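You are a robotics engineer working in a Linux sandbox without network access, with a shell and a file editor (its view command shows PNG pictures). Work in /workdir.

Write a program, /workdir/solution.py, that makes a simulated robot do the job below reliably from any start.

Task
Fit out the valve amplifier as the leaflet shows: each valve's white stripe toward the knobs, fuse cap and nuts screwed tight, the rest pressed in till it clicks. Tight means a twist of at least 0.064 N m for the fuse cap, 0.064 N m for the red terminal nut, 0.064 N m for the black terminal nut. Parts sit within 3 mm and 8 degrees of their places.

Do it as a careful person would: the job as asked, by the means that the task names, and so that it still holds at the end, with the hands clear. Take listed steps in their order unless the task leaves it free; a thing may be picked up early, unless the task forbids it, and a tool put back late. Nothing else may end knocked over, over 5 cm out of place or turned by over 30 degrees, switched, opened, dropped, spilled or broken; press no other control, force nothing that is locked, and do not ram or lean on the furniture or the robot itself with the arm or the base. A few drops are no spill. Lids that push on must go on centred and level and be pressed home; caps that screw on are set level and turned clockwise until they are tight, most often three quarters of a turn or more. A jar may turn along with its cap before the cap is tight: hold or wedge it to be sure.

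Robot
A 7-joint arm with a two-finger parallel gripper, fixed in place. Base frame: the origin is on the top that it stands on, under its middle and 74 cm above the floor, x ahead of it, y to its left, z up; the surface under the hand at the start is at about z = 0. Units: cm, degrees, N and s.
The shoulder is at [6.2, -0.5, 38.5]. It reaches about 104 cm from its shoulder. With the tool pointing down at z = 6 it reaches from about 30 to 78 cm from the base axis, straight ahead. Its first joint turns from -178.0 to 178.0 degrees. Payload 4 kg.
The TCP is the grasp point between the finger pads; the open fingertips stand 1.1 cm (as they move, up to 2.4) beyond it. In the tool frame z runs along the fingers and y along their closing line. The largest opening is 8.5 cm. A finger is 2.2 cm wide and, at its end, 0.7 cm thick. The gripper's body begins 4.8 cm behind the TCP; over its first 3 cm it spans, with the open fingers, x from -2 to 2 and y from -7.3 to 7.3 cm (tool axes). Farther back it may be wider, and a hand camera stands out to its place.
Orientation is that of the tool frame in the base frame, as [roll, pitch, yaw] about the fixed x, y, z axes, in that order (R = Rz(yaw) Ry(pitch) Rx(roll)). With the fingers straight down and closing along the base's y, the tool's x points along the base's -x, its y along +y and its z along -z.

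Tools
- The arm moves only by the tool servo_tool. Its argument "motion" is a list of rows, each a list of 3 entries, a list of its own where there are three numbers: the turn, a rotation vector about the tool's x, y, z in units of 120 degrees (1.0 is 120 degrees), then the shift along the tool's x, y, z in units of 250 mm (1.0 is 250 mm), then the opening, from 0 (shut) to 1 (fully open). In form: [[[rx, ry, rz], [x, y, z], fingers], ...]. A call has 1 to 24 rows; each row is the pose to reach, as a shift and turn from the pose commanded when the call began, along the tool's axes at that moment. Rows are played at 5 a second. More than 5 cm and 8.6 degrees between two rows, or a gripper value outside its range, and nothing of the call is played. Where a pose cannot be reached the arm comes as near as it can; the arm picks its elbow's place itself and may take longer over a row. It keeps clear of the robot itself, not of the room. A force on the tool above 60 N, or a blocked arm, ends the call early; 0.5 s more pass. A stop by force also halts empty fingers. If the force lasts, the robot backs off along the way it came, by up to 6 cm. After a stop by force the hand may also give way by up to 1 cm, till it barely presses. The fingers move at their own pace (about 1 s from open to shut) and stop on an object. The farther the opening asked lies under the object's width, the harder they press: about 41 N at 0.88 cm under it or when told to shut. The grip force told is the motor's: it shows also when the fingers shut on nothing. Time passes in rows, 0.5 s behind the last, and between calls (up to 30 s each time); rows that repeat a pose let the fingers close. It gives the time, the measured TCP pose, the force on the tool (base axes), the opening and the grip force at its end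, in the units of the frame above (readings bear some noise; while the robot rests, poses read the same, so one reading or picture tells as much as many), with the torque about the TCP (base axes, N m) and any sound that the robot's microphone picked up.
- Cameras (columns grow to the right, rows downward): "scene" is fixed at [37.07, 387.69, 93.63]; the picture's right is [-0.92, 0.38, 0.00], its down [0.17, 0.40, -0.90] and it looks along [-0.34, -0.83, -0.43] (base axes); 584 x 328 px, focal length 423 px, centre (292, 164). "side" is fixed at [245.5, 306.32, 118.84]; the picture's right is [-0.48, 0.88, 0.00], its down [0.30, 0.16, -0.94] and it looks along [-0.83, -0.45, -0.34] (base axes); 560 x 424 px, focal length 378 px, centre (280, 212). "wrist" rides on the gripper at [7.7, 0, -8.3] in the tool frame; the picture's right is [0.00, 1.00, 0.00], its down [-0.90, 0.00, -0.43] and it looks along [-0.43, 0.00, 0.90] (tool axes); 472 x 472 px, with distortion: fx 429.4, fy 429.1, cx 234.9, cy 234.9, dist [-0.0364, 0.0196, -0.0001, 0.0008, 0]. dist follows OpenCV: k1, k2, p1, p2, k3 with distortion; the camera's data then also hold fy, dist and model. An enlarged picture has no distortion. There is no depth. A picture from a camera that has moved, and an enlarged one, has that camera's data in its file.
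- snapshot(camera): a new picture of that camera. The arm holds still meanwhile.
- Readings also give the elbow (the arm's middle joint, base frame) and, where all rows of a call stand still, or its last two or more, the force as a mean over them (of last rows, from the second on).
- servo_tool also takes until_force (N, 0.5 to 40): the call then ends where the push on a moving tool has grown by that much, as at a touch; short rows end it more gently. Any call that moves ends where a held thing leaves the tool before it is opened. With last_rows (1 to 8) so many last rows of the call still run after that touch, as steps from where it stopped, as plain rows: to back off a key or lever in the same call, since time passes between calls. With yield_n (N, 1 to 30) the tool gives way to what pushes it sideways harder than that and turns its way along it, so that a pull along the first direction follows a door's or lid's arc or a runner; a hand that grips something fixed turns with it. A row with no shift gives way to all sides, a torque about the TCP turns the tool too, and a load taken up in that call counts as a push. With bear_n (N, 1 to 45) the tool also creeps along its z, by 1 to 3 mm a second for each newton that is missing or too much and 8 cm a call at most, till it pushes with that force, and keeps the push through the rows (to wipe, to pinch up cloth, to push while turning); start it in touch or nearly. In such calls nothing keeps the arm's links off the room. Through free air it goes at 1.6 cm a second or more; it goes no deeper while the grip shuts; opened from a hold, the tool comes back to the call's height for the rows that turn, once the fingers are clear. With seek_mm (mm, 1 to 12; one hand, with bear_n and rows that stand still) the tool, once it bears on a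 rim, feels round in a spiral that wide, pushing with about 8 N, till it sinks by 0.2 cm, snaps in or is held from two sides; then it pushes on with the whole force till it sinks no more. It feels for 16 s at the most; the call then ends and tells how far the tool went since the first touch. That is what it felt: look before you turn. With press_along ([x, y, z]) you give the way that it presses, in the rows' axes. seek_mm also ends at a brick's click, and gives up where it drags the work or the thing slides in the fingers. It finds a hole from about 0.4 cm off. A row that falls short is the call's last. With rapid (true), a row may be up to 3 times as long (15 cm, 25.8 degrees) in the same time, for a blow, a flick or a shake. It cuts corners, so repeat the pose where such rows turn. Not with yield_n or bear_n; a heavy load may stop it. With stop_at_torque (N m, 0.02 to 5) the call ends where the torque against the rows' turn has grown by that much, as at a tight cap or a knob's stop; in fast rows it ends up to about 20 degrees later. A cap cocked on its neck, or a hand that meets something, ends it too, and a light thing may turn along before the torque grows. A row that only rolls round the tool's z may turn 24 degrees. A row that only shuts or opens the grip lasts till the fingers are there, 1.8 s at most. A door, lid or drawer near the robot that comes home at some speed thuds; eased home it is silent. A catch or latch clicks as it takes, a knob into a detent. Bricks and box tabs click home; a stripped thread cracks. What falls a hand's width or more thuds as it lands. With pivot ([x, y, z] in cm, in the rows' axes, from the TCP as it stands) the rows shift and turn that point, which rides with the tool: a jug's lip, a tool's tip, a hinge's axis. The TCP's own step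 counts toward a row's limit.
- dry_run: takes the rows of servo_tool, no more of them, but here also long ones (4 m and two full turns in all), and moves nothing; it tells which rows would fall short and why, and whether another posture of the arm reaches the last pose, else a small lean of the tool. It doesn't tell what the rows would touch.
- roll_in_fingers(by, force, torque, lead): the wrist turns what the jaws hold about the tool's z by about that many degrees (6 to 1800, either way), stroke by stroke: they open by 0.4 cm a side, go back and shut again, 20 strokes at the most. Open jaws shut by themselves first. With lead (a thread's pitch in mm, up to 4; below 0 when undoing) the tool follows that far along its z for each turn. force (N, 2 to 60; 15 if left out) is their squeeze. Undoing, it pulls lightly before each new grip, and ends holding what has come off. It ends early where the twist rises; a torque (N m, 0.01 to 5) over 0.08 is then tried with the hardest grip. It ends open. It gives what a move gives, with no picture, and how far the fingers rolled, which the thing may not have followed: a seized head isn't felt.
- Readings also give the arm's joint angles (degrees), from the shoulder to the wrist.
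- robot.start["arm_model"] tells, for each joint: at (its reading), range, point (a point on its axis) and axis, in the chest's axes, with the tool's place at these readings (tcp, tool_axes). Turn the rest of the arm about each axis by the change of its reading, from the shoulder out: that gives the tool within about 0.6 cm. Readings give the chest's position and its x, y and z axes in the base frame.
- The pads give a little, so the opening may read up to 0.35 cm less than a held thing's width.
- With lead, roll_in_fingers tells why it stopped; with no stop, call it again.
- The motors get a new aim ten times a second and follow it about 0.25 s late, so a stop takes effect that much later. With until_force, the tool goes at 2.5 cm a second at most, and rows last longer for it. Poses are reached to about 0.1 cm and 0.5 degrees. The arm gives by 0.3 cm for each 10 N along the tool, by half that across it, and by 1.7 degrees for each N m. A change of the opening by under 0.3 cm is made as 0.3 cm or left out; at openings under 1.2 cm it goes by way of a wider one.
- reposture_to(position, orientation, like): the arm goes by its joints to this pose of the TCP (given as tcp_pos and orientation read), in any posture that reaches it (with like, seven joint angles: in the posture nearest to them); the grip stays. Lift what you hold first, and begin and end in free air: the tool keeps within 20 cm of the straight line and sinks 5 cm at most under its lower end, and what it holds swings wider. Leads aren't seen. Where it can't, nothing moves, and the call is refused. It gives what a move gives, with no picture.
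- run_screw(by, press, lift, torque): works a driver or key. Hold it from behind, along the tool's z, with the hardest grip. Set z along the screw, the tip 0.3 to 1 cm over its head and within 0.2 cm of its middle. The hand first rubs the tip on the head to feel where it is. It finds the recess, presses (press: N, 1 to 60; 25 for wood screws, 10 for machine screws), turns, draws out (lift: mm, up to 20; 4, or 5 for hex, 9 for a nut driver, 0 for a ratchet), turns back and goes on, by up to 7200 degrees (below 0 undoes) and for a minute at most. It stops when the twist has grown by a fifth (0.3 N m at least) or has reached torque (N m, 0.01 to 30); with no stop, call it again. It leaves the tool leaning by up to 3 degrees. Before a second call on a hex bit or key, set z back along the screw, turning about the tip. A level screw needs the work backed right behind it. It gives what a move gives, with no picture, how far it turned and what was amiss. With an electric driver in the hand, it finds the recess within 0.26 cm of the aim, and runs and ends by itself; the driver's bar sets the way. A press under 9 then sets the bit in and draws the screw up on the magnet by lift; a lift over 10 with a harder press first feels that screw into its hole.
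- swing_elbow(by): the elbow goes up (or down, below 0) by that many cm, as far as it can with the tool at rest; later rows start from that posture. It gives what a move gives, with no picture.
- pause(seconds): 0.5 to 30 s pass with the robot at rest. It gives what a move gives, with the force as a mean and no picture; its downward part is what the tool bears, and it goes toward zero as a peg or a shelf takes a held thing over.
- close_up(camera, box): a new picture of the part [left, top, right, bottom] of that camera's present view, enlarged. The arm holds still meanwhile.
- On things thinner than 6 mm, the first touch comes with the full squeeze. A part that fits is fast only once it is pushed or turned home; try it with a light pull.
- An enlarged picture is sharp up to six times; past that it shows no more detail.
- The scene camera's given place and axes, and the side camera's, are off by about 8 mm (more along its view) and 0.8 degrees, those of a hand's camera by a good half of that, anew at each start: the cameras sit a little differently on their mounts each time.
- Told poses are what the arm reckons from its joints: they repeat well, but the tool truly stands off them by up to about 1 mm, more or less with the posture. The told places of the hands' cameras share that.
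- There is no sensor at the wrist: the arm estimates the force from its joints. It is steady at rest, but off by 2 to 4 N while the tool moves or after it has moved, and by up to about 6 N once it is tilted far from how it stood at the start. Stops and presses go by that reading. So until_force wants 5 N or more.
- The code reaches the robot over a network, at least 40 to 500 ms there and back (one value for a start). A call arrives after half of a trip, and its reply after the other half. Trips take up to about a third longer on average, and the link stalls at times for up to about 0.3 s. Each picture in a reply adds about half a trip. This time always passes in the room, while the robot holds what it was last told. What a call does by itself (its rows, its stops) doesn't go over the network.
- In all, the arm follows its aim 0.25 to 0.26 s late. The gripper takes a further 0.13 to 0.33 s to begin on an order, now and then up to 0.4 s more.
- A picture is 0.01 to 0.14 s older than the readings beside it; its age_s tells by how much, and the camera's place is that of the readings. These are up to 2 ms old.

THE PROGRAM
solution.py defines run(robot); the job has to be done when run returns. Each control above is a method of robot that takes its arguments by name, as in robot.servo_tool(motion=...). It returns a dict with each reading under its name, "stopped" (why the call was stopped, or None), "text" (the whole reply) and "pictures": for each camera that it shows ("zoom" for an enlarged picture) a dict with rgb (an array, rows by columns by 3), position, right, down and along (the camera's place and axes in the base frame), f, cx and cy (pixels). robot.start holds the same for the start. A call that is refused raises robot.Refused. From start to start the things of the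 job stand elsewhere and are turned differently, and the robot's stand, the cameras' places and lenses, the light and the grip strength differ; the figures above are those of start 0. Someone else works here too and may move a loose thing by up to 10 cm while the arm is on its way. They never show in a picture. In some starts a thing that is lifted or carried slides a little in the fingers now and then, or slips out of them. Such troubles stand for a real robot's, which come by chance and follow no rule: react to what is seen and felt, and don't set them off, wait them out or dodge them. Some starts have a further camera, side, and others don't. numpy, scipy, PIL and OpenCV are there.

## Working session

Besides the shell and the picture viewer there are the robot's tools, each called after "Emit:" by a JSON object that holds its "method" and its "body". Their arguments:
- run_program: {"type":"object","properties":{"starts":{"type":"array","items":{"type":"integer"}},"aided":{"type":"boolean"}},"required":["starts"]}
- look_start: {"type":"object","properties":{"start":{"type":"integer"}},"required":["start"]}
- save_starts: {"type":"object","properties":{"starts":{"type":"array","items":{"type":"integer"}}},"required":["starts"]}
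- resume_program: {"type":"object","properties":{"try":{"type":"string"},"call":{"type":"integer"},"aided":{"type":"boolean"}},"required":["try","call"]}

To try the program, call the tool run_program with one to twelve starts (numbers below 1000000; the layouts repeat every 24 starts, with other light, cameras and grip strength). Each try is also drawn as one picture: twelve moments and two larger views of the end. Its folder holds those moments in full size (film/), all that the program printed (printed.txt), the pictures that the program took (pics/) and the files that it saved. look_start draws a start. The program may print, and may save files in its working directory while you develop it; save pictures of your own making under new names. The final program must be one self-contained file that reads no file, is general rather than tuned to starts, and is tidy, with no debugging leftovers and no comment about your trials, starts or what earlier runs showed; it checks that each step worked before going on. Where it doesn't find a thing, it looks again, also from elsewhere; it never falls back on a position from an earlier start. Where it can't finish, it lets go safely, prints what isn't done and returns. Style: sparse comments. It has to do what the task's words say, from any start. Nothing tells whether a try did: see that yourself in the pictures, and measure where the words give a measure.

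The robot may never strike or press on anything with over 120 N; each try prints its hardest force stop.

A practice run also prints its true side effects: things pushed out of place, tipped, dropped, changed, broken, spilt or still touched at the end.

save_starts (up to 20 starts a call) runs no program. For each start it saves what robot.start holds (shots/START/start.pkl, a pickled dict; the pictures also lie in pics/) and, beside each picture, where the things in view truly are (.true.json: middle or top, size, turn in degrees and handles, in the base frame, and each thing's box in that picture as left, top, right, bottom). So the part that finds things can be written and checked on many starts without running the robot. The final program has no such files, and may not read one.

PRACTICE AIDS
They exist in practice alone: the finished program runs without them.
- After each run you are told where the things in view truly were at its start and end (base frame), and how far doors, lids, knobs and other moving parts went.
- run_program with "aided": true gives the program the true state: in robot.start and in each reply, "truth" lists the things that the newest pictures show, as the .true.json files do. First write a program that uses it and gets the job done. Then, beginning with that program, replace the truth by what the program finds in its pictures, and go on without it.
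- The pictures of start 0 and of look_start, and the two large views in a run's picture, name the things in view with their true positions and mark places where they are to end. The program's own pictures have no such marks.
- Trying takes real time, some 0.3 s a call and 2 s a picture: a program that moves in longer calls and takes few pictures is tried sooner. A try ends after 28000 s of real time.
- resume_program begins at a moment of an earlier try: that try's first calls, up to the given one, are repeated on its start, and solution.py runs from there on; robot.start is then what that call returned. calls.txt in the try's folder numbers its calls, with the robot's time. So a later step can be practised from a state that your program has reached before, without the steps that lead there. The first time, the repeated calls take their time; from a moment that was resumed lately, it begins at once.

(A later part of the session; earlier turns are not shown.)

```bash
cd /workdir; cat src/40_arm.py src/50_world.py
```

```text
# ---------------------------------------------------------------- the arm

def raised(T, height):
    return frame(np.multiply.outer(height, EZ)) @ T


def between(A, B, steps):
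    """Poses in even steps from A (left out) to B, along a straight line."""
    D = inv(A) @ B
    way = np.r_[D[:3, 3], rotvec(D[:3, :3])]
    return [A @ twist(way * k / steps) for k in range(1, steps + 1)]


class Arm:
    def __init__(self, start):
        model = start["arm_model"]
        chest = frame(start["chest position"], np.array(start["chest axes"]).T)
        self.zero, (self.low, self.high) = np.array(model["at"]), np.array(model["range"]).T
        self.points, self.axes = apply(chest, model["point"]), unit(model["axis"] @ chest[:3, :3].T)
        self.tool = chest @ frame(model["tcp"], Rotation.from_matrix(np.array(model["tool_axes"]).T).as_matrix())
        self.shoulder = np.array([*self.points[0, :2], self.points[1, 2]])
        self.lengths = norm(np.diff([*self.points[1::2], self.tool[:3, 3]], axis=0))

    def forward(self, q):
        """The tool's pose, and a point and the direction of each joint's axis."""
        R, t, points, axes = np.tile(np.eye(3), (len(q), 1, 1)), 0, [], []
        for point, axis, change in zip(self.points, self.axes, (q - self.zero).T):
            points.append(R @ point + t)
            axes.append(R @ axis)
            R = R @ rot(axis, change)
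            t = points[-1] - R @ point
        return frame(t, R) @ self.tool, np.stack(points, 1), np.stack(axes, 1)

    def corrected(self, told, q, offsets):
        """Where the tool truly is, if the joints stand off their readings by offsets."""
        return self.forward(q + offsets)[0] @ inv(self.forward(q)[0]) @ told

    def follow(self, q, T):
        """The postures that reach T from q with the least change, and whether they are within the limits."""
        for last in (False, False, False, True):
            now, points, axes = self.forward(q)
            D = T[..., :3, :3] @ np.swapaxes(now[:, :3, :3], 1, 2)
            miss = np.hstack([(T[..., :3, 3] - now[:, :3, 3]) / 30, (D - np.swapaxes(D, 1, 2))[:, [2, 0, 1], [1, 2, 0]] / 2])
            if last:
                return q, (norm(miss) < .005) & (self.slack(q) > 0)
            J = np.concatenate([np.cross(axes, now[:, None, :3, 3] - points) / 30, axes], 2)
            q = q + np.degrees(J @ np.linalg.solve(np.swapaxes(J, 1, 2) @ J + 5e-4 * np.eye(6), miss[..., None]))[..., 0]

    def slack(self, q):
        return (np.minimum(q - self.low, self.high - q) - [8, 4, 8, 2, 8, 4, 8]).min(-1)

    def postures(self, T):
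        """Postures for the tool poses T, with the index of the pose that each one reaches."""
        upper, fore, hand = self.lengths
        k, swivel = (a.ravel() for a in np.meshgrid(np.arange(len(T)), np.radians(np.arange(-60, 61, 15))))
        wrist = T[k, :3, 3] - hand * T[k, :3, 2] - self.shoulder
        c = np.clip((upper ** 2 + norm(wrist) ** 2 - fore ** 2) / (2 * upper * norm(wrist)), -1, 1)[:, None]
        out = unit(wrist)
        up = unit(EZ - out * out[:, 2:])
        a = c * out + np.sqrt(1 - c * c) * (np.cos(swivel)[:, None] * up + np.sin(swivel)[:, None] * np.cross(up, out))
        q1, q2 = heading(a), angle(a, EZ)
        M = rot(EZ, q1) @ rot(EY, q2)
        b = np.einsum("nji,nj->ni", M, wrist - upper * a)
        q3, q4 = -heading(b), angle(b, EZ)
        N = np.swapaxes(M @ rot(EZ, -q3) @ rot(EY, q4), 1, 2) @ T[k, :3, :3] @ np.diag([-1, -1, 1])
        q = np.stack([q1, q2, q3, q4, -heading(N[:, :, 2]), angle(N[:, :, 2], EZ), -heading(N[:, 2] * [-1, 1, 1])], 1)
        q = np.vstack([q, q * [1, -1, 1, 1, 1, 1, 1] + [180, 0, 180, 0, 0, 0, 0]])
        q = wrap(np.vstack([q, q * [1, 1, 1, 1, 1, -1, 1] + [0, 0, 0, 0, 180, 0, 180]]))
        keep = (self.slack(q) > -2) & np.tile(np.abs(c[:, 0]) < 1, 4)
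        k = np.tile(k, 4)[keep]
        q, good = self.follow(q[keep], T[k])
        return k[good], q[good]

    def strain(self, q):
        """Grows with a low elbow, with joints near their limits, and with a straight wrist, which swings the elbow."""
        _, points, _ = self.forward(q)
        out = unit(points[:, 5] - self.shoulder)
        elbow = points[:, 3] - self.shoulder
        swivel = angle(elbow - out * (elbow * out).sum(1)[:, None], EZ - out * out[:, 2:])
        return (swivel / 45) ** 2 + pinch(self.slack(q), 12) + 2.5 * pinch(np.abs(q[:, 5]), 25)

    def balls(self, q):
        """Balls that hold the links."""
        _, points, axes = self.forward(q)
        elbow, wrist = points[:, 3], points[:, 5]
        middles = [elbow + t * (end - elbow) for end, ts in ((wrist, (.2, .4, .6, .8)), (self.shoulder, (.2, .38, .56))) for t in ts]
        middles += [points[:, j] + side * 3.2 * axes[:, j] for j in (3, 5) for side in (-1, 1)]
        return np.stack(middles, 1), np.array([6.] * 7 + [7.] * 2 + [6.] * 2)


class Driver:
    """Moves the robot about the world without touching it."""

    def __init__(self, robot, world):
        self.robot, self.world, self.arm = robot, world, Arm(robot.start)
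        self.mount, self.offsets, self.dice, self.whim = np.zeros(6), np.zeros(7), np.random.default_rng(0), 0
        self.note(robot.start)
        self.asked, self.held, self.heard = self.opening, None, ""
        picture = robot.start["pictures"]["wrist"]
        axes = Rotation.from_matrix(np.array([picture["right"], picture["down"], picture["along"]]).T).as_matrix()
        self.camera = self.told_camera = inv(self.told) @ frame(picture["position"], axes)
        self.first = View(picture, self)

    def note(self, reply):
        self.told = frame(reply["tcp_pos"], Rotation.from_euler("xyz", reply["orientation"], degrees=True).as_matrix())
        self.q, self.opening = np.array(reply["joint angles"], float), reply["opening"]
        self.tool, self.force = self.arm.corrected(self.told, self.q[None], self.offsets)[0], np.array(reply["contact_force"])

    def adjust(self, mount, offsets, views):
        self.mount, self.offsets, self.camera = mount, offsets, self.told_camera @ twist(mount)
        for moment in (self, *views):
            moment.tool = self.arm.corrected(moment.told, moment.q[None], offsets)[0]
        for view in views:
            view.pose = view.tool @ self.camera

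    def call(self, control, **arguments):
        try:
            return getattr(self.robot, control)(**arguments)
        except self.robot.Refused as refusal:
            raise Blocked(str(refusal)) from None

    def check(self, reply, feeling=False):
        self.note(reply)
        sounds = str(reply.get("heard") or "")
        self.heard += sounds
        if "pop" in sounds and (pressed := [p for p in self.world.parts if p.fast and not p.kind.thread and p.kind is not FUSE]):
            near = apply(self.tool, self.load()[0])
            min(pressed, key=lambda p: p.distance(near, 40).min()).fast = False
        if self.held and (self.opening < self.asked + .25 < self.held.width or "left the tool" in str(reply["stopped"])):
            lost, self.held = self.held, None
            if lost.seat:
                self.world.parts.append(lost)
            else:
                self.world.tumbled.add(lost.kind)
                self.world.fallen = lost.kind, self.tool[:3, 3] * [1, 1, 0]
            raise Trouble(f"the {lost.kind.name} slipped out")
        if "pop" in sounds:
            raise Trouble("a part came loose")
        if reply["stopped"] and not feeling and not any(word in reply["stopped"] for word in ("asked", "left the tool")):
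            raise Trouble(reply["stopped"])
        return bool(reply["stopped"])

    def motion(self, poses, opening):
        return [[(rotvec(D[:3, :3]) / 120).tolist(), (D[:3, 3] / 25).tolist(), float(np.clip(opening / OPEN, 0, 1))]
                for D in inv(self.tool) @ np.array(poses)]

    def rows(self, poses, **options):
        """Plays poses as steps from the measured pose. Tells whether a stop that was asked for ended the call."""
        return self.check(self.call("servo_tool", motion=self.motion(poses, self.asked), **options), "seek_mm" in options)

    def line(self, T, step=3.5, **options):
        D = inv(self.tool) @ T
        count = int(max(norm(D[:3, 3]) / step, norm(rotvec(D[:3, :3])) / 7)) + 1
        return self.rows(between(self.tool, T, min(count, 23)) + [T], **options)

    def settle(self, T):
        for _ in range(3):
            self.line(T)
            D = inv(self.tool) @ T
            if norm(D[:3, 3]) < .05 and norm(rotvec(D[:3, :3])) < .3:
                return

    def grip(self, opening):
        self.asked = opening
        self.rows([self.tool] * 2)

    def gape(self, opening):
        """Sets the empty fingers: higher up if they could touch something here, and not at all if that is no help."""
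        shapes = [hand_balls(width) for width in spaced(self.opening, opening, 1).round(1)]

        def roomy(height):
            return all(self.world.room(apply(raised(self.tool, height), P), margins) > .4 for P, margins in shapes)

        if opening != self.asked:
            self.rise(self.lowest() + next(filter(roomy, range(0, 19, 3)), 0) - .5)
            if roomy(0):
                self.grip(opening)

    def lowest(self):
        return apply(self.tool, self.load()[0])[:, 2].min()

    def load(self):
        """Points on the hand and on what it holds, and the room that they need."""
        P, margins = hand_balls(round(self.opening, 1))
        held = apply(self.held.grasp, self.held.kind.hull) if self.held else P[:0]
        return np.vstack([P, held]), np.r_[margins, np.full(len(held), .3)]

    def arm_room(self, q):
        """The spare room round the links, up to 4 cm, in each of the postures."""
        middles, radii = self.arm.balls(q)
        return self.world.room(middles, radii + 2) + 2

    def room(self, q):
        """The spare room round the arm, the hand and what it holds, in each of the postures."""
        P, margins = self.load()
        return np.minimum(self.arm_room(q), self.world.room(apply(self.arm.forward(q)[0], P), margins))

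    def rise(self, clear):
        """Goes straight up, as far as the arm can, till all that is on the hand is above the height clear."""
        q, height = self.q[None], 0
        for step in np.arange(1, clear - self.lowest() + 1):
            q, good = self.arm.follow(q, raised(self.tool, step))
            if step > 2 and not (good[0] and self.arm_room(q)[0] > -.5):
                break
            height = step
        if height:
            self.line(raised(self.tool, height))

    def routes(self, goal, free):
        """Ways to goal as lists of postures: straight, then over the top, then along two trees grown at random."""
        yield [self.q, goal]
        ends = np.array([self.q, goal])
        for height in (5, 10, 18):
            high, good = self.arm.follow(ends, raised(self.arm.forward(ends)[0], height / 2))
            high, good = self.arm.follow(high, raised(self.arm.forward(ends)[0], height))
            yield from ([self.q, *via, goal] for via in (high[:1], high[1:], high) if good.all())
        trees = [[self.q]], [[goal]]
        for n in range(300):
            near, far = trees[n % 2], trees[1 - n % 2]
            path = near[self.dice.integers(len(near))]
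            step = path[-1] + self.dice.normal(0, self.dice.uniform(4, 25), 7) + unit(far[0][0] - path[-1]) * 15
            if self.arm.slack(step) > 0 and free(path[-1], step):
                near.append(path + [step])
                other = min(far, key=lambda p: norm(p[-1] - step))
                if free(step, other[-1]):
                    yield (near[-1] + other[::-1])[::1 - n % 2 * 2]

    def route(self, goal):
        ends = np.array([self.q, goal])
        tight, floor = self.room(ends) - .3, min(20, self.arm.forward(ends)[0][:, 2, 3].min()) - 1.5
        if tight[1] < -.8:
            return None

        def free(a, b):
            q = spaced(a, b, 2.)
            need = np.minimum(1.5, (tight + .03 * norm(q[:, None] - ends)).min(1))
            return self.arm.forward(q)[0][:, 2, 3].min() > floor and all(
                (self.room(q[k::4]) > need[k::4]).all() for k in range(min(4, len(q))))

        for path in self.routes(goal, free):
            if all(map(free, path, path[1:])):
                for k in range(len(path) - 2, 0, -1):
                    if len(path) > 4 and free(path[k - 1], path[k + 1]):
                        del path[k]
                return path[1:]

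    def swing(self, goal):
        """Goes straight in joint space, in pieces that bend little. A short piece that is refused is played as rows."""
        stops, refusals = [goal], 0
        for _ in range(80):
            T = self.arm.forward(np.linspace(self.q, stops[-1], 15))[0]
            P, far = T[:, :3, 3], np.abs(stops[-1] - self.q).max()
            even = norm(P - np.linspace(P[0], P[-1], 15)).max() < 12 and P[:, 2].min() > min(P[0, 2], P[-1, 2]) - 3
            if far < .5 or even and self.reposture(T[-1], stops[-1]):
                stops.pop()
            elif far > 15:
                stops.append((self.q + stops[-1]) / 2)
            elif (refusals := refusals + 1) < 5 and "in reach" in self.call("dry_run", motion=self.motion(T[1:], self.asked))["text"]:
                self.rows(T[1:])
                stops.pop()
            else:
                break
            if not stops:
                return
        raise Blocked("the robot is in its own way")

    def glide(self, goal):
        """Goes the way of a swing, but gently, in rows; short swings keep the elbow on that way."""
        path = spaced(self.q, goal, .5)
        T = self.arm.forward(path)[0]
        D = inv(T[:-1]) @ T[1:]
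        pace = np.maximum(np.maximum(norm(D[:, :3, 3]) / 2, norm(rotvec(D[:, :3, :3])) / 6), .5 / 7).cumsum()
        path = np.vstack([path[np.searchsorted(pace, np.arange(1, pace.max(initial=0)))], goal])
        while len(path):
            q, poses = self.q[None], []
            for stop, T in zip(path, self.arm.forward(path[:24])[0]):
                q, good = self.arm.follow(q, T)
                if not good[0] or np.abs(q - stop).max() > 6:
                    break
                poses.append(T)
            if poses:
                self.rows(self.tool @ inv(self.arm.forward(self.q[None])[0]) @ poses)
            done = max(len(poses), min(3, len(path)))
            self.swing(path[done - 1])
            path = path[done:]

    def reposture(self, T, q):
        try:
            reply = self.call("reposture_to", position=T[:3, 3].tolist(), orientation=euler(T[:3, :3]), like=q.tolist())
        except Blocked:
            return False
        return not self.check(reply)

    def travel(self, goals):
        """Goes to the first of the postures that can be reached and gives its index."""
        for k, goal in enumerate(goals[:6]):
            with suppress(Blocked):
                if stops := self.route(goal):
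                    for stop in stops:
                        (self.glide if self.held else self.swing)(stop)
                    return k
        raise Blocked("no free way there")

    def effort(self, q):
        return self.arm.strain(q) + np.abs(q - self.q) @ [1, 1, 1, 1, .5, .7, .4] / 150

    def picture(self, point=None, span=None):
        """A picture of the whole view, or enlarged to span cm round point."""
        size = np.array(self.first.rgb.shape[1::-1])
        half, middle = size / 2, size / 2
        if point is not None:
            pose = self.tool @ self.camera
            half = np.clip(span / 2 * self.first.f / norm(point - pose[:3, 3]), size / 10, half)
            middle = np.clip(self.first.project(point, pose), half, size - half)
        reply = self.call("close_up", camera="wrist", box=[*(middle - half).tolist(), *(middle + half).tolist()])
        return View(reply["pictures"]["zoom"], self)

    def aim(self, point, distance, ways, costs=0., rolled=False):
        """Puts the camera at that distance from point, in one of the ways (unit vectors), and gives the way taken."""
        if not self.held:
            self.gape(OPEN)
        right = unit(np.cross(ways, [1, .01, .01]))
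        axes = np.stack([right, np.cross(right, ways), -ways], -1)
        eyes = frame(point + distance * ways, axes)[:, None] @ turn(EZ, np.arange(0, 360, 30))
        tools = eyes.reshape(-1, 4, 4) @ inv(self.camera)
        P, margins = self.load()
        roomy = np.nonzero(self.world.room(apply(tools, P[::9]), margins[::9]) > 1)[0]
        k, q = self.arm.postures(tools[roomy])
        k = roomy[k]
        cost = self.effort(q) + 3 * rolled * (angle(tools[k, :3, 1], self.tool[:3, 1]) < 70)
        k //= 12
        patch = np.vstack([point, point + circle(2, 0, 4)])
        blind = np.array([hidden(patch, point + distance * w, self.world.bodies(loose=False)) @ [20, 4, 4, 4, 4] for w in ways])
        order = np.argsort(cost + (costs + blind)[k])
        batches = (batch[self.room(q[batch]) > 1] for batch in np.array_split(order, len(order) // 24 + 1) if len(batch))
        for free in islice(filter(len, batches), 3):
            with suppress(Blocked):
                return ways[k[free[self.travel(q[free])]]]
        raise Trouble("no place to look from")
# ---------------------------------------------------------------- the bench

CELL = .4


class Clutter:
    """Low things on the bench that are no parts, as a map of cells."""
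    HEIGHT = 1.7

    def __init__(self, cells):
        self.cells, self.taken = cells, np.zeros(cells.shape[:2], bool)
        self.origin, self.axes = cells[0, 0], np.array([cells[1, 0], cells[0, 1]]) - cells[0, 0]
        self.mark(self.taken, self.taken)

    def mark(self, where, taken):
        self.taken = cv2.morphologyEx(np.uint8(np.where(where, taken, self.taken)), cv2.MORPH_OPEN, np.ones((2, 2))) > 0
        self.gap = np.minimum(distance_transform_edt(~self.taken) - distance_transform_edt(self.taken), 40) * CELL - CELL / 2

    def distance(self, P):
        at = (P - self.origin) @ self.axes.T / CELL ** 2
        aside = map_coordinates(self.gap, np.moveaxis(at, -1, 0), order=1, mode="nearest")
        above = P[..., 2] - self.HEIGHT
        return np.minimum(np.maximum(aside, above), 0) + np.hypot(np.maximum(aside, 0), np.maximum(above, 0))


class World:
    """What is known to stand on the bench. Till the amplifier is found, all of it counts as tall.

    tumbled holds the kinds of part that may lie any way up, fallen the kind and place of one not yet found again.
    vain lists where a grip has failed, and bare tells the cells on which no other things lay at first.
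    """

    def __init__(self):
        self.amp = self.leaflet = self.holder = self.clutter = self.wood = self.cells = self.open_bench = None
        self.walls, self.parts, self.explored = Body([Block((14, -100, 0), (100, 100, 24))]), [], False
        self.tumbled, self.fallen, self.vain, self.bare = set(), None, [], True

    def furnish(self, amp):
        self.amp, self.leaflet = Body(CHASSIS, amp), Body(LEAFLET, amp @ frame((0, 27.35, 0)))
        self.fence(42, 37)

    def fence(self, right, back):
        """The walls, and the end of the bench where other work lies."""
        amp = self.amp.pose
        self.walls = Body([Block((right, -150, 0), (right + 20, 150, 200)), Block((-150, back, 0), (150, back + 20, 200)),
                           Block((-150, -50, 0), (-62, back, 28))], amp)
        self.cells = apply(amp, lattice(np.arange(-58, 50, CELL), np.arange(-40, 45, CELL))) * [1, 1, 0]
        self.open_bench = (self.fixed(self.cells + .3 * EZ) > .3) & (STAND.distance(self.cells + 8.5 * EZ) > -1)
        self.clutter = Clutter(self.cells)

    def bodies(self, loose=True):
        fixed = [b for b in (STAND, self.walls, self.amp, self.leaflet, self.holder) if b]
        return fixed + [p for p in self.parts if loose or p.seat]

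    def distance(self, P, reach, skip=None, floor=True):
        d = np.minimum(P[..., 2] - (0 if self.explored else 11) if floor else np.full(P.shape[:-1], np.inf), reach)
        low, high = np.array([(P[..., k].min(initial=999), P[..., k].max(initial=-999)) for k in range(3)]).T
        for body in self.bodies():
            middle = apply(body.pose, body.centre)
            if body is not skip and norm(np.clip(middle, low, high) - middle) < norm(body.extent) + reach:
                d = np.minimum(d, body.distance(P, reach))
        return d

    def fixed(self, P):
        return np.min([b.distance(P) for b in self.bodies(loose=False) if b is not self.holder], 0)

    def levels(self, P):
        """The height of the top that a thing would rest on at each of the places."""
        tops = ((self.amp, DECK), (self.holder, 1.6))
        return sum(z * (body.distance(P * [1, 1, 0] + EZ / 2) < 0) for body, z in tops if body)

    def room(self, P, margins, skip=None):
        return (self.distance(P, np.max(margins) + 2, skip) - margins).min(-1)

    def at(self, x, y, z=0.):
        return apply(self.amp.pose, (x, y, z))


def slanted(slant, headings):
    """Unit vectors that lean from straight up toward the headings."""
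    return np.atleast_2d(rot(EZ, headings) @ rot(EY, slant) @ EZ)


def from_above(slant=15):
    ways = np.vstack([EZ, slanted(slant, np.arange(0, 360, 60)), slanted(2 * slant, np.arange(0, 360, 45))])
    return ways, angle(ways, EZ) / 12


def spot_amplifier(view):
    """The likeliest poses of the amplifier, by the pattern of light and dark on its top."""
    P = lattice(np.arange(-19, 19.1, .5), np.arange(-12, 12.1, .5), DECK - .1)
    pattern = np.full(P.shape[:2], .4, np.float32)
    for solid, shade in zip(CHASSIS, [.65] + [.3] * 2 + [.85] * 5 + [.45] * 2 + [.15]):
        pattern[solid.distance(P + .15 * EZ * (solid is not CHASSIS[0])) < 0] = shade
    pattern = cv2.GaussianBlur(pattern, (0, 0), 1)
    P = lattice(np.arange(-50, 50, .5), np.arange(-50, 50, .5), 6.5)
    blue, middle, found = view.blurred(2)[..., 2], view.onto(view.middle, 0), []
    for yaw in range(0, 360, 3):
        T = frame(middle, rot(EZ, yaw))
        uv = view.project(apply(T, P))
        flat = np.where(view.holds(uv), view.sample(blue, uv), np.median(blue))
        match = cv2.matchTemplate(flat + np.float32(np.indices(flat.shape).sum(0) % 2 * 6), pattern, cv2.TM_CCOEFF_NORMED)
        _, best, _, (x, y) = cv2.minMaxLoc(match)
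        found.append((best, T @ frame(P[y + 24, x + 38] * [1, 1, 0])))
    return [T for _, T in sorted(found, key=lambda f: -f[0])[:4]]


def socket_marks(view, amp, reach):
    """The middles of the free sockets, in the amplifier's frame and as their holes show in the picture."""
    marks = []
    for holes in HOLES.reshape(-1, 4, 3):
        P = apply(amp, holes)
        uv, px = view.project(P), view.scale(P[0])
        if view.holds(uv, (reach + .5) * px).all() and not hidden(P, view.eye, [view.hand()]).any():
            grey = np.log(np.float32(view.rgb).mean(-1) + 10)
            dark = cv2.GaussianBlur(grey, (0, 0), .4 * px) - cv2.GaussianBlur(grey, (0, 0), .13 * px)
            shift = np.zeros(2)
            for span in (reach * px, .1 * px):
                shifts = shift + lattice(*[np.linspace(-span, span, 31)] * 2)[..., :2].reshape(-1, 2)
                depth = view.sample(dark, uv + shifts[:, None])
                best = (depth.mean(1) + depth.min(1)).argmax() if span > .1 * px else depth.mean(1).argmax()
                shift = shifts[best]
            if depth[best].min() > .08:
                marks.append((holes.mean(0), view.project(P.mean(0)) + shift))
    return marks


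def find_amplifier(drive):
    """Its pose, and the view that shows it."""
    for x, y in ((33, 3), (45, 22), (40, -15), (55, 0), (22, 32)):
        drive.aim(np.array([x, y, 6.]), 55, *from_above())
        view = drive.picture()
        for pose in spot_amplifier(view):
            pose, share = fit_edges(CHASSIS, pose, [view], pose, [2, 2, .01, .01, .01, 4], 1.2, step=.4)
            if share > .4 and len(socket_marks(view, pose, .4)) >= 2:
                return pose, view
    raise Trouble("the amplifier isn't in sight")


def fit_mount(drive, views, reach):
    """Fits the camera's mount, the joints' zeros and the amplifier's pose to the sockets. Tells how many views show any."""
    amp = drive.world.amp
    shots = [(view, *map(np.array, zip(*marks))) for view in views if (marks := socket_marks(view, amp.pose, reach))]
    if not shots:
        return 0
    told, q = np.array([view.told for view, _, _ in shots]), np.array([view.q for view, _, _ in shots])

    def posed(x):
        return amp.pose @ twist([*x[13:16], 0, 0, x[16]])

    def misses(x):
        out = [x[:6] / [.4, .4, .7, .5, .5, .5], x[6:13] / .07, x[13:] / 2, [posed(x)[2, 3] / .04]]
        for (view, P, uv), eye in zip(shots, drive.arm.corrected(told, q, x[6:13]) @ drive.told_camera @ twist(x[:6])):
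            W = apply(posed(x), P)
            miss = (view.project(W, eye) - uv) / view.scale(W[0])
            out += [(miss - miss.mean(0)).ravel() / .015, miss.mean(0) / .025]
        return np.hstack(out)

    x = least_squares(misses, np.r_[drive.mount, drive.offsets, np.zeros(4)], loss="soft_l1", f_scale=2).x
    amp.pose = posed(x)
    drive.adjust(x[:6], x[6:13], views)
    return len(shots)


def calibrate(drive, views):
    for x, distance, slant, way in ((0, 30, 0, 0), (-3, 28, 30, 200), (0, 22, 20, 70), (6, 20, 8, 180),
                                    (-3, 18, 5, 0), (-5, 21, 25, 250), (-7, 19, 25, 180)):
        fit_mount(drive, views, 1.5 if len(views) < 4 else .6)
        ways = slanted(slant, way + heading(drive.world.amp.pose[:3, 0]) + np.array([0, 30, -30, 60, -60]))
        with suppress(Trouble):
            drive.aim(drive.world.at(x, -.4, 7), distance, ways, np.arange(5) * .2, rolled=True)
            views.append(drive.picture())
    if fit_mount(drive, views, .6) < 4:
        raise Trouble("the sockets aren't in sight")


def survey(drive, slant=0):
    """Pictures of the whole bench: from above, or aslant, which shows upright parts best."""
    if slant:
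        places = [(-34, 12, 44), (-38, 0, 40), (-28, -16, 42), (30, 18, 42), (28, -6, 40)]
        ways = slanted(slant, np.arange(0, 360, 30))
        costs = angle(ways, -drive.world.amp.pose[:3, 1]) / 60
    else:
        places = [(4, 12, 42), (28, 22, 40), (32, 4, 36), (31, -17, 36), (12, -9, 36), (-8, -18, 38), (-27, -23, 40),
                  (-46, -16, 40), (-27, -2, 38), (-49, 4, 38), (-45, 23, 40), (-26, 23, 40), (-12, 13, 32)]
        ways, costs = from_above()
    views = []
    for x, y, distance in places:
        with suppress(Trouble):
            drive.aim(drive.world.at(x, y, 2), distance - 2, ways, costs)
            views.append(drive.picture())
    return views
```

```bash
cd /workdir; cat src/60_find.py src/62_look.py src/64_grip.py
```

```text
# ---------------------------------------------------------------- finding the parts

def wood_shade(views, world):
    P = apply(world.amp.pose, lattice(np.arange(-50, 40.), np.arange(-30, 34.)).reshape(-1, 3))
    seen = []
    for view in views:
        view.shut_out(world.bodies())
        row, column, shows = view.read(P)
        seen.append(view.shades()[row[shows], column[shows]])
    return np.median(np.vstack(seen), 0)


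def rating(views, P):
    """The evidence for each colour at the points, as a mean over the views that show them, and how many do."""
    total, count = np.zeros(P.shape[:-1] + (len(COLOURS),)), np.zeros(P.shape[:-1])
    for view in views:
        row, column, shows = view.read(P)
        total[shows] += view.evidence[row[shows], column[shows]]
        count += shows
    return total / np.maximum(count, 1)[..., None], count


def likeness(skin, poses, views):
    """How well the colours of a skin show at each of the poses, from -1 to 1."""
    total, weight = np.zeros(len(poses)), np.full(len(poses), skin.weights.sum() / 30)
    middles = apply(poses, skin.middle)
    for view in views:
        near = view.holds(view.project(middles), -2 * view.scale(middles)[:, None])
        if near.any():
            W = apply(poses[near], skin.points)
            N, back = skin.normals @ np.swapaxes(poses[near, :3, :3], 1, 2), unit(view.eye - W)
            facing = (N * back).sum(-1)
            row, column, shows = view.read(W)
            w = skin.weights * np.maximum(facing - .3, 0) * shows
            if skin.shiny:
                w *= np.where(2 * facing * N[..., 2] < back[..., 2], .03, 1)
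            total[near] += (w * view.evidence[row, column, skin.paint]).sum(1)
            weight[near] += w.sum(1)
    return total / weight


def climb(skin, pose, views, step, swing):
    """Shifts and turns pose on the bench till the skin shows best; swing is degrees for each cm of step."""
    moves = np.array([twist([x, y, 0, 0, 0, 0]) for x in (0, -1, 1) for y in (0, -1, 1)])
    while step > .1:
        pivot = frame(apply(pose, skin.middle))
        spins = turn(EZ, step * swing * np.array([0, -1, 1] if swing else [0]))
        tries = (pivot @ frame(step * moves[:, None, :3, 3]) @ spins @ inv(pivot) @ pose).reshape(-1, 4, 4)
        scores = likeness(skin, tries, views)
        best = scores.argmax()
        if scores[best] < scores[0] + .003:
            step /= 2
        pose = tries[best]
    return pose, scores[best]


def candidates(kind, tilt, cells, views, world):
    """Likely poses of a part that stands (tilt 0 or 180) or lies (90) on one of the cells."""
    rest = kind.rest(tilt)
    colours = [kind.solids[0].colour] if tilt == 90 else kind.colours
    key = apply(rest, kind.solids[0].centre if tilt == 90 else EZ * kind.height * (.15 if tilt else .85))
    cells = cells[::2, ::2] if kind.radius > 1.4 else cells
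    cells = cells[rating(views, cells + EZ * key[2])[0][..., [COLOURS.index(c) for c in colours]].max(-1) > .1]
    spins = np.arange(0, 360, 20) if tilt == 90 else np.arange(0, 1 if kind.round else 90, 15)
    poses = (frame(cells)[:, None] @ turn(EZ, spins) @ rest).reshape(-1, 4, 4)
    if len(poses):
        poses = poses[world.fixed(apply(poses, np.outer([.2, .5, .8], EZ * kind.height))).min(1) > .3 * kind.radius]
    scores = np.hstack([likeness(kind.skin, some, views) for some in np.array_split(poses, len(poses) // 1500 + 1)])
    found = []
    while len(found) < 6 and len(poses) and scores.max() > -.1:
        pose = poses[scores.argmax()]
        found.append(Part(kind, *climb(kind.skin, pose, views, .5, 12 * (len(spins) > 1))))
        scores[norm(apply(poses, kind.solids[0].centre) - apply(pose, kind.solids[0].centre)) < 1.6 * kind.radius] = -1
    return [p for p in found if world.fixed(apply(p.pose, kind.hull)).min() > -.8]


def explain(views, body):
    for view in views:
        for s in body.solids:
            view.evidence[view.silhouette(apply(body.pose, s.hull(.8)), .12 * view.scale(body.pose[:3, 3]))] = -.01


def detect(views, seen, world, known):
    """The parts on the cells seen. The one that explains the most goes first and hides its pixels from the rest."""
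    def judge(part):
        part.score = likeness(part.kind.skin, part.pose[None], views)[0] + .2 * (part in known) + .2 * part.checked

    def places(kind):
        usual = () if kind is FUSE else (0, 90) if kind.round and kind.height > 4 else (0,)
        bench, bare = (np.where((seen & world.open_bench & free)[..., None], world.cells, -1000) for free in (True, world.bare))
        if kind not in world.tumbled:
            return product(usual, [bench])
        levels = world.levels(world.cells)[..., None]
        tops = np.where(seen[..., None] & (levels > 0), world.cells + levels * EZ, -1000)
        tilts = (90,) if kind is FUSE else (0, 90) if kind.keyed else (0, 90, 180) if kind.round else (0,)
        return [(tilt, cells) for tilt in tilts for cells in (bench if tilt in usual else bare, tops)]

    parts = []
    for tall in (True, False):
        found = [part for kind in KINDS if (kind.height > 4) == tall
                 for tilt, cells in places(kind) for part in candidates(kind, tilt, cells, views, world)]
        found += [p for p in known if (p.kind.height > 4) == tall]
        for p in found:
            judge(p)
        while found := [p for p in found if p.score > .3]:
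            best = max(found, key=lambda p: p.score * p.kind.skin.area ** .25)
            parts.append(best)
            explain(views, best)
            found = [p for p in found if p is not best and best.distance(apply(p.pose, p.kind.hull)).min() > -.5]
            for p in found:
                if norm(p.middle - best.middle) < 20:
                    judge(p)
    return parts


def find_fixtures(world, views):
    """Places the walls, the leaflet and the valve holder, which stand round the amplifier."""
    amp = world.amp.pose
    ends = []
    for strip in (lattice(np.arange(-15, 30.), np.arange(30, 70, .25))[..., [1, 0, 2]],
                  lattice(np.arange(-50, -25.), np.arange(25, 65, .25))):
        rates, count = rating(views, apply(amp, strip))
        wooden = np.where(count > 0, rates[..., -1], -.2).mean(1)
        ends.append(strip[np.cumsum(wooden).argmax(), 0])
    world.fence(ends[0][0] + .4, ends[1][1] + .4)
    pose = world.leaflet.pose
    tries = [fit_edges(LEAFLET[:1], pose @ frame((x, y, 0)), views, pose, [1.5, 1.5, .01, .01, .01, 3], .8, step=.7)
             for x in (0, -2, 2) for y in (0, -1.5)]
    world.leaflet.pose = max(tries, key=lambda t: t[1])[0]


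def expect_fuse(world):
    """The fuse is too thin to be found upright from afar, so its pit in the holder is always worth a close look."""
    if world.holder and not any(p.kind is FUSE and (p.seat or not p.lying) for p in world.parts):
        world.parts.append(Part(FUSE, world.holder.pose @ frame(FUSE_PIT), 1))


def find_holder(world, views):
    """Finds the holder by its pits, which are dark spots in wood."""
    dark, count = np.zeros((2, *world.open_bench.shape))
    for view in views:
        grey, px = view.shades()[..., 0], view.f / view.eye[2]
        row, column, shows = view.read(world.cells + 1.6 * EZ)
        dark += shows * (cv2.GaussianBlur(grey, (0, 0), 1.5 * px) - cv2.GaussianBlur(grey, (0, 0), .4 * px))[row, column]
        count += shows
    wooden = cv2.blur(np.float32(rating(views, world.cells + 1.6 * EZ)[0][..., -1] > 0), (11, 11))
    dark = np.sqrt(np.maximum(dark, 0) / np.maximum(count, 1)) * world.open_bench * (wooden > .5)
    best = 0, None
    for yaw in range(-60, 61, 3):
        shifts = np.int32((PITS @ rot(EZ, yaw).T / CELL).round())
        score = sum(np.roll(dark, (-y, -x), (0, 1)) for x, y, _ in shifts)
        if score.max() > best[0]:
            best = score.max(), frame(world.cells.reshape(-1, 3)[score.argmax()], world.amp.pose[:3, :3] @ rot(EZ, yaw))
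    if best[0] > 1.2:
        pose, share = fit_edges(HOLDER, best[1], views, best[1], [.6, .6, .003, .01, .01, 3], .6, world.parts, .4)
        if share > .25:
            world.holder = Body(HOLDER, pose)
            expect_fuse(world)


def rate(world, views):
    for view in views:
        view.shut_out([body for body in world.bodies(loose=False) if body is not world.holder])
        view.weigh(world.wood)
    explain(views, Body(CHASSIS[1:], world.amp.pose))
    if world.holder:
        explain(views, Body(HOLDER[1:], world.holder.pose))


def rescan(world, views, middle, radius):
    """Brings the loose parts and the clutter round middle up to date."""
    rate(world, views)
    known = [p for p in world.parts if not p.seat and (p.kind is not FUSE or p.lying) and norm((p.middle - middle)[:2]) < radius
             and rating(views, p.middle[None] + EZ * p.kind.radius)[1][0]]
    world.parts = [p for p in world.parts if p not in known]
    for part in world.parts:
        explain(views, part)
    seen = (rating(views, world.cells + EZ)[1] > 0) & (norm(world.cells - middle * [1, 1, 0]) < radius + 5)
    found = detect(views, seen, world, known)
    world.parts += [f for f in found if all(p.distance(f.middle[None])[0] > .3 for p in world.parts)]
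    world.clutter.mark(seen & world.open_bench, rating(views, world.cells + .8 * EZ)[0][..., -1] < -.3)
# ---------------------------------------------------------------- close looks

def refit(world, part, views, shift, lift, tip):
    """Fits the part's edges; it may shift along the bench, lift from it and tip by about so much."""
    loose = [shift, shift, lift, tip, tip, .01 if part.kind.round and not part.lying else 12 * shift]
    others = [b for b in world.bodies() if b is not part and b is not world.walls and b.distance(part.middle[None], 15) < 15]
    others = [b for b in others if not isinstance(b, Part) or norm(b.middle - part.middle) > 1]
    pivot, step = frame(part.middle), np.clip(part.kind.radius / 8, .08, .25)
    part.pose, share = fit_edges(part.solids, part.pose, views, pivot, loose, min(shift, .6 * part.kind.radius), others, step)
    return share


def measure(world, part, views):
    """Fits the part freely and then, if it seems to rest on a level top, as resting there."""
    kind = part.kind
    share = refit(world, part, views, .5, .5, 3 if kind.height > 4 and kind.round or kind in world.tumbled else .01)
    rest = Part(kind, part.levelled())
    level = min((0, .4, 1.6, DECK) if kind.keyed and not part.lying else (0, 1.6, DECK), key=lambda z: abs(z - rest.bottom))
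    if abs(level - rest.bottom) < .3 and norm(rotvec(rest.pose[:3, :3].T @ part.pose[:3, :3])) < (3 if kind.height > 4 else 8):
        part.pose = raised(rest.pose, level - rest.bottom)
        share = refit(world, part, views, .15, .02, .5 if kind.keyed and part.lying else .01)
    return share


def look_at(drive, point, along=None):
    """Views of a place from above and aslant, the second along a line if one is given."""
    ways = slanted(50, np.arange(0, 360, 15))
    costs = 0 if along is None else (90 - np.abs(angle(ways * [1, 1, 0], along) - 90)) / 8
    ways, costs = np.vstack([ways, unit(ways + .45 * EZ)]), np.r_[costs + np.zeros(24), costs + np.full(24, 2)]
    views = []
    for options in (from_above(), (ways, costs)):
        with suppress(Trouble):
            drive.aim(point, 24, *options)
            views.append(drive.picture(point, 19))
    if not views:
        raise Trouble("no place to look from")
    rescan(drive.world, views, point, 5)
    return views


def hollowness(kind, pose, view):
    """Over 1 if the end that is the part's bottom in that pose shows a dark hollow."""
    ring = circle(1, 0, 24)
    ring = ring * kind.radius if kind.round else ring / np.abs(ring).max(1)[:, None] * kind.solids[0].half[0]
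    grey = np.log(view.blurred(.8)[..., 1] + 6)
    hollow, rim = (view.sample(grey, view.project(apply(pose, ring * share))) for share in kind.mouth[:2])
    return (np.median(rim) - np.percentile(hollow, 35)) / kind.mouth[2]


def find_mouth(drive, part, views):
    """Looks for the open end of a part, from more sides if need be, and makes that its bottom."""
    middle = frame(EZ * part.kind.height / 2)
    turns = [turn(EY, 0), turn(EY, 180)] + [turn(axis, a) for axis in (EX, EY) for a in (90, -90) if not part.kind.round]
    poses = [part.pose @ middle @ T @ inv(middle) for T in turns]
    ways = np.vstack([slanted(slant, np.arange(0, 360, 15)) for slant in (35, 55)])
    for looks_left in (3, 2, 1, 0):
        facing = [[v for v in views if unit(v.eye - T[:3, 3]) @ T[:3, 2] < -.35] for T in poses]
        depths = [np.mean([hollowness(part.kind, T, v) for v in some] or [0]) for T, some in zip(poses, facing)]
        unseen = [T for T, some in zip(poses, facing) if not some]
        note_mouth(part, depths, len(unseen))
        if max(depths) > 1 or len(unseen) < 2 or not looks_left:
            break
        with suppress(Trouble):
            drive.aim(part.middle, 24, ways, -4 * sum(np.clip(-ways @ T[:3, 2], .3, .55) / .25 for T in unseen))
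            views.append(drive.picture(part.middle, 19))
    part.pose = unseen[0] if max(depths) <= 1 and unseen else poses[np.argmax(depths)]


def stripe_angle(part, view):
    """Where round its axis a valve's stripe shows, as a turn from where it is thought to be."""
    turns = np.arange(-180, 180.)
    out = rot(EZ, turns) @ -EY
    P = apply(part.pose, out[:, None] * (part.solids[0].r[0] + .02) + np.outer(np.linspace(1.5, 3.2, 9), EZ))
    white = np.median(np.log(view.sample(np.float32(view.rgb), view.project(P))[..., :2].min(-1) + 10), 1)
    facing = angle(out, apply(inv(part.pose), view.eye) * [1, 1, 0])
    core = np.mean([np.roll(white, k) for k in range(-3, 4)], 0)
    rise = np.where(facing < 62, core - np.maximum(np.roll(core, 13), np.roll(core, -13)), 0)
    if rise.max() > .3:
        near = (rise.argmax() + np.arange(-13, 14)) % 360
        weights = np.clip(white[near] - (core[near[13]] - .6 * rise.max()), 0, .3 * rise.max())
        return turns[near[13]] + np.average(np.arange(-13, 14), weights=weights), facing[near[13]]


def find_stripe(drive, part, views):
    """Walks round an upright valve till its stripe shows from the front, and turns its frame to match."""
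    base, headings = apply(part.pose, 2.4 * EZ), np.arange(0, 360, 15)
    view, seen, hint = views[-1], [], None
    for _ in range(6):
        seen.append(heading(view.eye - base))
        copy = Part(part.kind, part.pose)
        refit(drive.world, copy, [view], .1, .05, .01)
        if found := stripe_angle(copy, view):
            part.pose = part.pose @ turn(EZ, found[0])
            if found[1] < (25 if hint is None else 45):
                part.keyed = True
                return
            hint = heading(-part.pose[:3, 1])
        if hint is None:
            costs = -np.minimum(np.abs(wrap(headings[:, None] - seen)).min(1), 110) / 15
        else:
            costs = np.abs(wrap(headings - hint)) / 8
        ways = np.vstack([slanted(55, headings), slanted(40, headings)])
        others = [p for p in drive.world.parts if p is not part]
        costs = np.r_[costs, costs + 1.5] + [20 * hidden(base[None], base + 22 * way, others)[0] for way in ways]
        try:
            drive.aim(base, 22, ways, costs)
        except Trouble:
            return
        view = drive.picture(part.middle, part.kind.height + 2)


def likeliest(world, part, views, any_way_up):
    """The best fit among the parts and poses that look much the same from afar, and the share of its edges met."""
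    rivals = []
    for kind in filter(None, (part.kind, LOOKALIKES.get(part.kind))):
        poses = [part.pose]
        if any_way_up and (kind.height < 3 or not kind.round):
            foot = frame(part.middle * [1, 1, 0] + EZ * world.levels(part.middle[None]))
            yaws = np.arange(0, 180, 30) if kind.round else heading(part.pose[:3, 2 * part.lying]) + np.array([0, 90])
            poses += [foot @ turn(EZ, yaw) @ kind.rest(tilt) for tilt, yaw in [(0, yaws[0]), *product([90], yaws)]]
        rivals += [Part(kind, T @ turn(EZ, spin), part.score) for T in poses for spin in ((0,) if kind.round else (0, 90))]
    shares = [measure(world, rival, views) for rival in rivals]
    return rivals[np.argmax(shares)], max(shares)


def examine(drive, guess, kind):
    """Looks closely where a part of that kind is thought to be and gives what is there, or None."""
    world, tumbled = drive.world, bool({kind, LOOKALIKES.get(kind)} & drive.world.tumbled)
    views = look_at(drive, guess.middle, guess.pose[:3, 2] if kind.mouth and guess.lying else None)
    near = [p for p in world.parts if not p.seat and p.kind in (kind, LOOKALIKES.get(kind)) and norm(p.middle - guess.middle) < 3]
    part = min(near, key=lambda p: norm(p.middle - guess.middle), default=guess)
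    if near:
        world.parts.remove(part)
    elif any(p.distance(guess.middle[None])[0] < 0 for p in world.parts):
        return None
    part, share = likeliest(world, part, views, tumbled)
    if share < (.3 if near else .55):
        return None
    world.parts.append(part)
    if kind is SHIELD or kind.mouth and tumbled:
        find_mouth(drive, part, views)
        part.pose = likeliest(world, part, views, False)[0].pose
    part.checked = True
    if kind.keyed and part.tilt < 10:
        find_stripe(drive, part, views)
    return part


def follow_amplifier(drive):
    """Finds the amplifier again, with all that is fitted to it."""
    world, pose = drive.world, drive.world.amp.pose
    for distance, reach in ((50, 1.2), (30, .5)):
        drive.aim(apply(pose, DECK * EZ), distance, *from_above())
        view = drive.picture()
        pose, share = max((fit_edges(CHASSIS, seed, [view], seed, np.multiply([2, 2, .001, .01, .01, 4], reach), reach, step=.4)
                           for seed in [pose, *spot_amplifier(view)]), key=lambda found: found[1])
    if share > .25:
        for part in world.parts:
            if part.seat:
                part.pose = pose @ inv(world.amp.pose) @ part.pose
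        world.amp.pose = pose


def sight_amplifier(drive):
    """The amplifier's pose as it shows from here, which takes in the arm's error in this posture."""
    world, view = drive.world, drive.picture()
    others = [p for p in world.parts if p.seat] + [STAND, drive.held]
    pivot = frame(drive.held.middle * [1, 1, 0] + DECK * EZ)
    pose, share = fit_edges(CHASSIS, world.amp.pose, [view], pivot, [.1, .1, .03, .01, .01, .1], .3, others)
    if share < .25:
        raise Shifted("the amplifier isn't where it was")
    return pose
# ---------------------------------------------------------------- how a part sits in the fingers

def edge_pixels(view):
    """The edges in a picture that aren't the hand's, and the direction of each as one of eight."""
    view.shut_out([])
    soft = cv2.GaussianBlur(view.soft, (0, 0), 1.2)
    dx, dy = (np.int16(100 * cv2.Sobel(soft, -1, *order)) for order in ((1, 0), (0, 1)))
    rows, columns = np.nonzero((cv2.Canny(dx, dy, 80, 160, L2gradient=True) > 0) & (view.depth > 0))
    doubled = ((dx[rows, columns] + 1j * dy[rows, columns]) ** 2).sum(1)
    return np.stack([columns, rows], 1), np.int32(np.round(np.angle(doubled) * 4 / np.pi)) % 8


class Imprint:
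    """The edges that a part shows when it has just been gripped, and those that its shape gives, as points on it."""

    def __init__(self, part, view):
        uv, ways = edge_pixels(view)
        k = np.nonzero(view.silhouette(apply(part.pose, part.kind.hull), .15 * view.scale(part.middle))[uv[:, 1], uv[:, 0]])[0]
        k = k[::len(k) // 400 + 1]
        depths = norm(part.middle - view.eye) + np.arange(-7, 7, .05)
        P = view.eye + unit(view.rays(uv[k]))[:, None] * depths[:, None]
        gap = np.maximum(part.distance(P, .3), 0)
        on = gap.min(1) < .15
        shape, _, normals = outline(view, part.solids, part.pose, [], np.clip(part.kind.radius / 20, .04, .12))
        self.points = np.vstack([apply(inv(part.pose), P[np.arange(len(P)), gap.argmin(1)][on]), shape])
        self.ways = np.r_[ways[k][on], np.int32(np.round(heading(normals) / 22.5)) % 8]

    def find(self, pose, view):
        """The part's pose in the view: the one given, unless it shows clearly that it has slid between the pads."""
        uv, ways = edge_pixels(view)
        gaps = np.ones((8, *view.depth.shape), np.uint8)
        for spread in (-1, 0, 1):
            gaps[(ways + spread) % 8, uv[:, 1], uv[:, 0]] = 0
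        gaps = np.array([cv2.distanceTransform(gap, cv2.DIST_L2, 3) for gap in gaps])
        pivot = view.tool @ frame(EZ * (tip(view.opening) - 1))
        down = unit(view.tool[2, :3] * [-1, 0, -1])

        def slid(x):
            return pivot @ frame(x * [1, 0, 1], rot(EY, 15 * x[..., 1])) @ inv(pivot) @ pose

        def scores(x, blur, stride=1):
            row, column, shows = view.read(apply(slid(x), self.points[::stride]))
            met = np.where(shows, np.exp(-(gaps[self.ways[::stride], row, column] / blur) ** 2), .15)
            # Things slide down, and seldom turn.
            odd = norm(x - np.maximum(x @ down, 0)[..., None] * down)
            return met.sum(-1) / (met.shape[-1] + 60 / stride) - .02 * norm(x) - .06 * odd

        def polish(x, steps):
            for step in steps:
                tries = x + step * cube
                score = scores(tries, max(1.5, step * px))
                x = tries[score.argmax()]
            return score.max(), x

        px, cube = view.scale(pivot[:3, 3]), np.array(list(product((0, -1, 1), repeat=3)))
        grid = np.array(list(product(np.linspace(-1.8, 1.8, 19), repeat=3)))
        seeds = [*grid[np.argsort(-scores(grid, .15 * px, 2))[:30]], np.zeros(3)]
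        best, x = max((polish(seed, np.repeat([.12, .06, .03, .015], 3)) for seed in seeds), key=lambda found: found[0])
        still = polish(np.zeros(3), [.04, .02, .02])[0]
        note_slip(x, best, still)
        return slid(x) if best > max(still + .06, .15 + .1 * norm(x)) else pose
```

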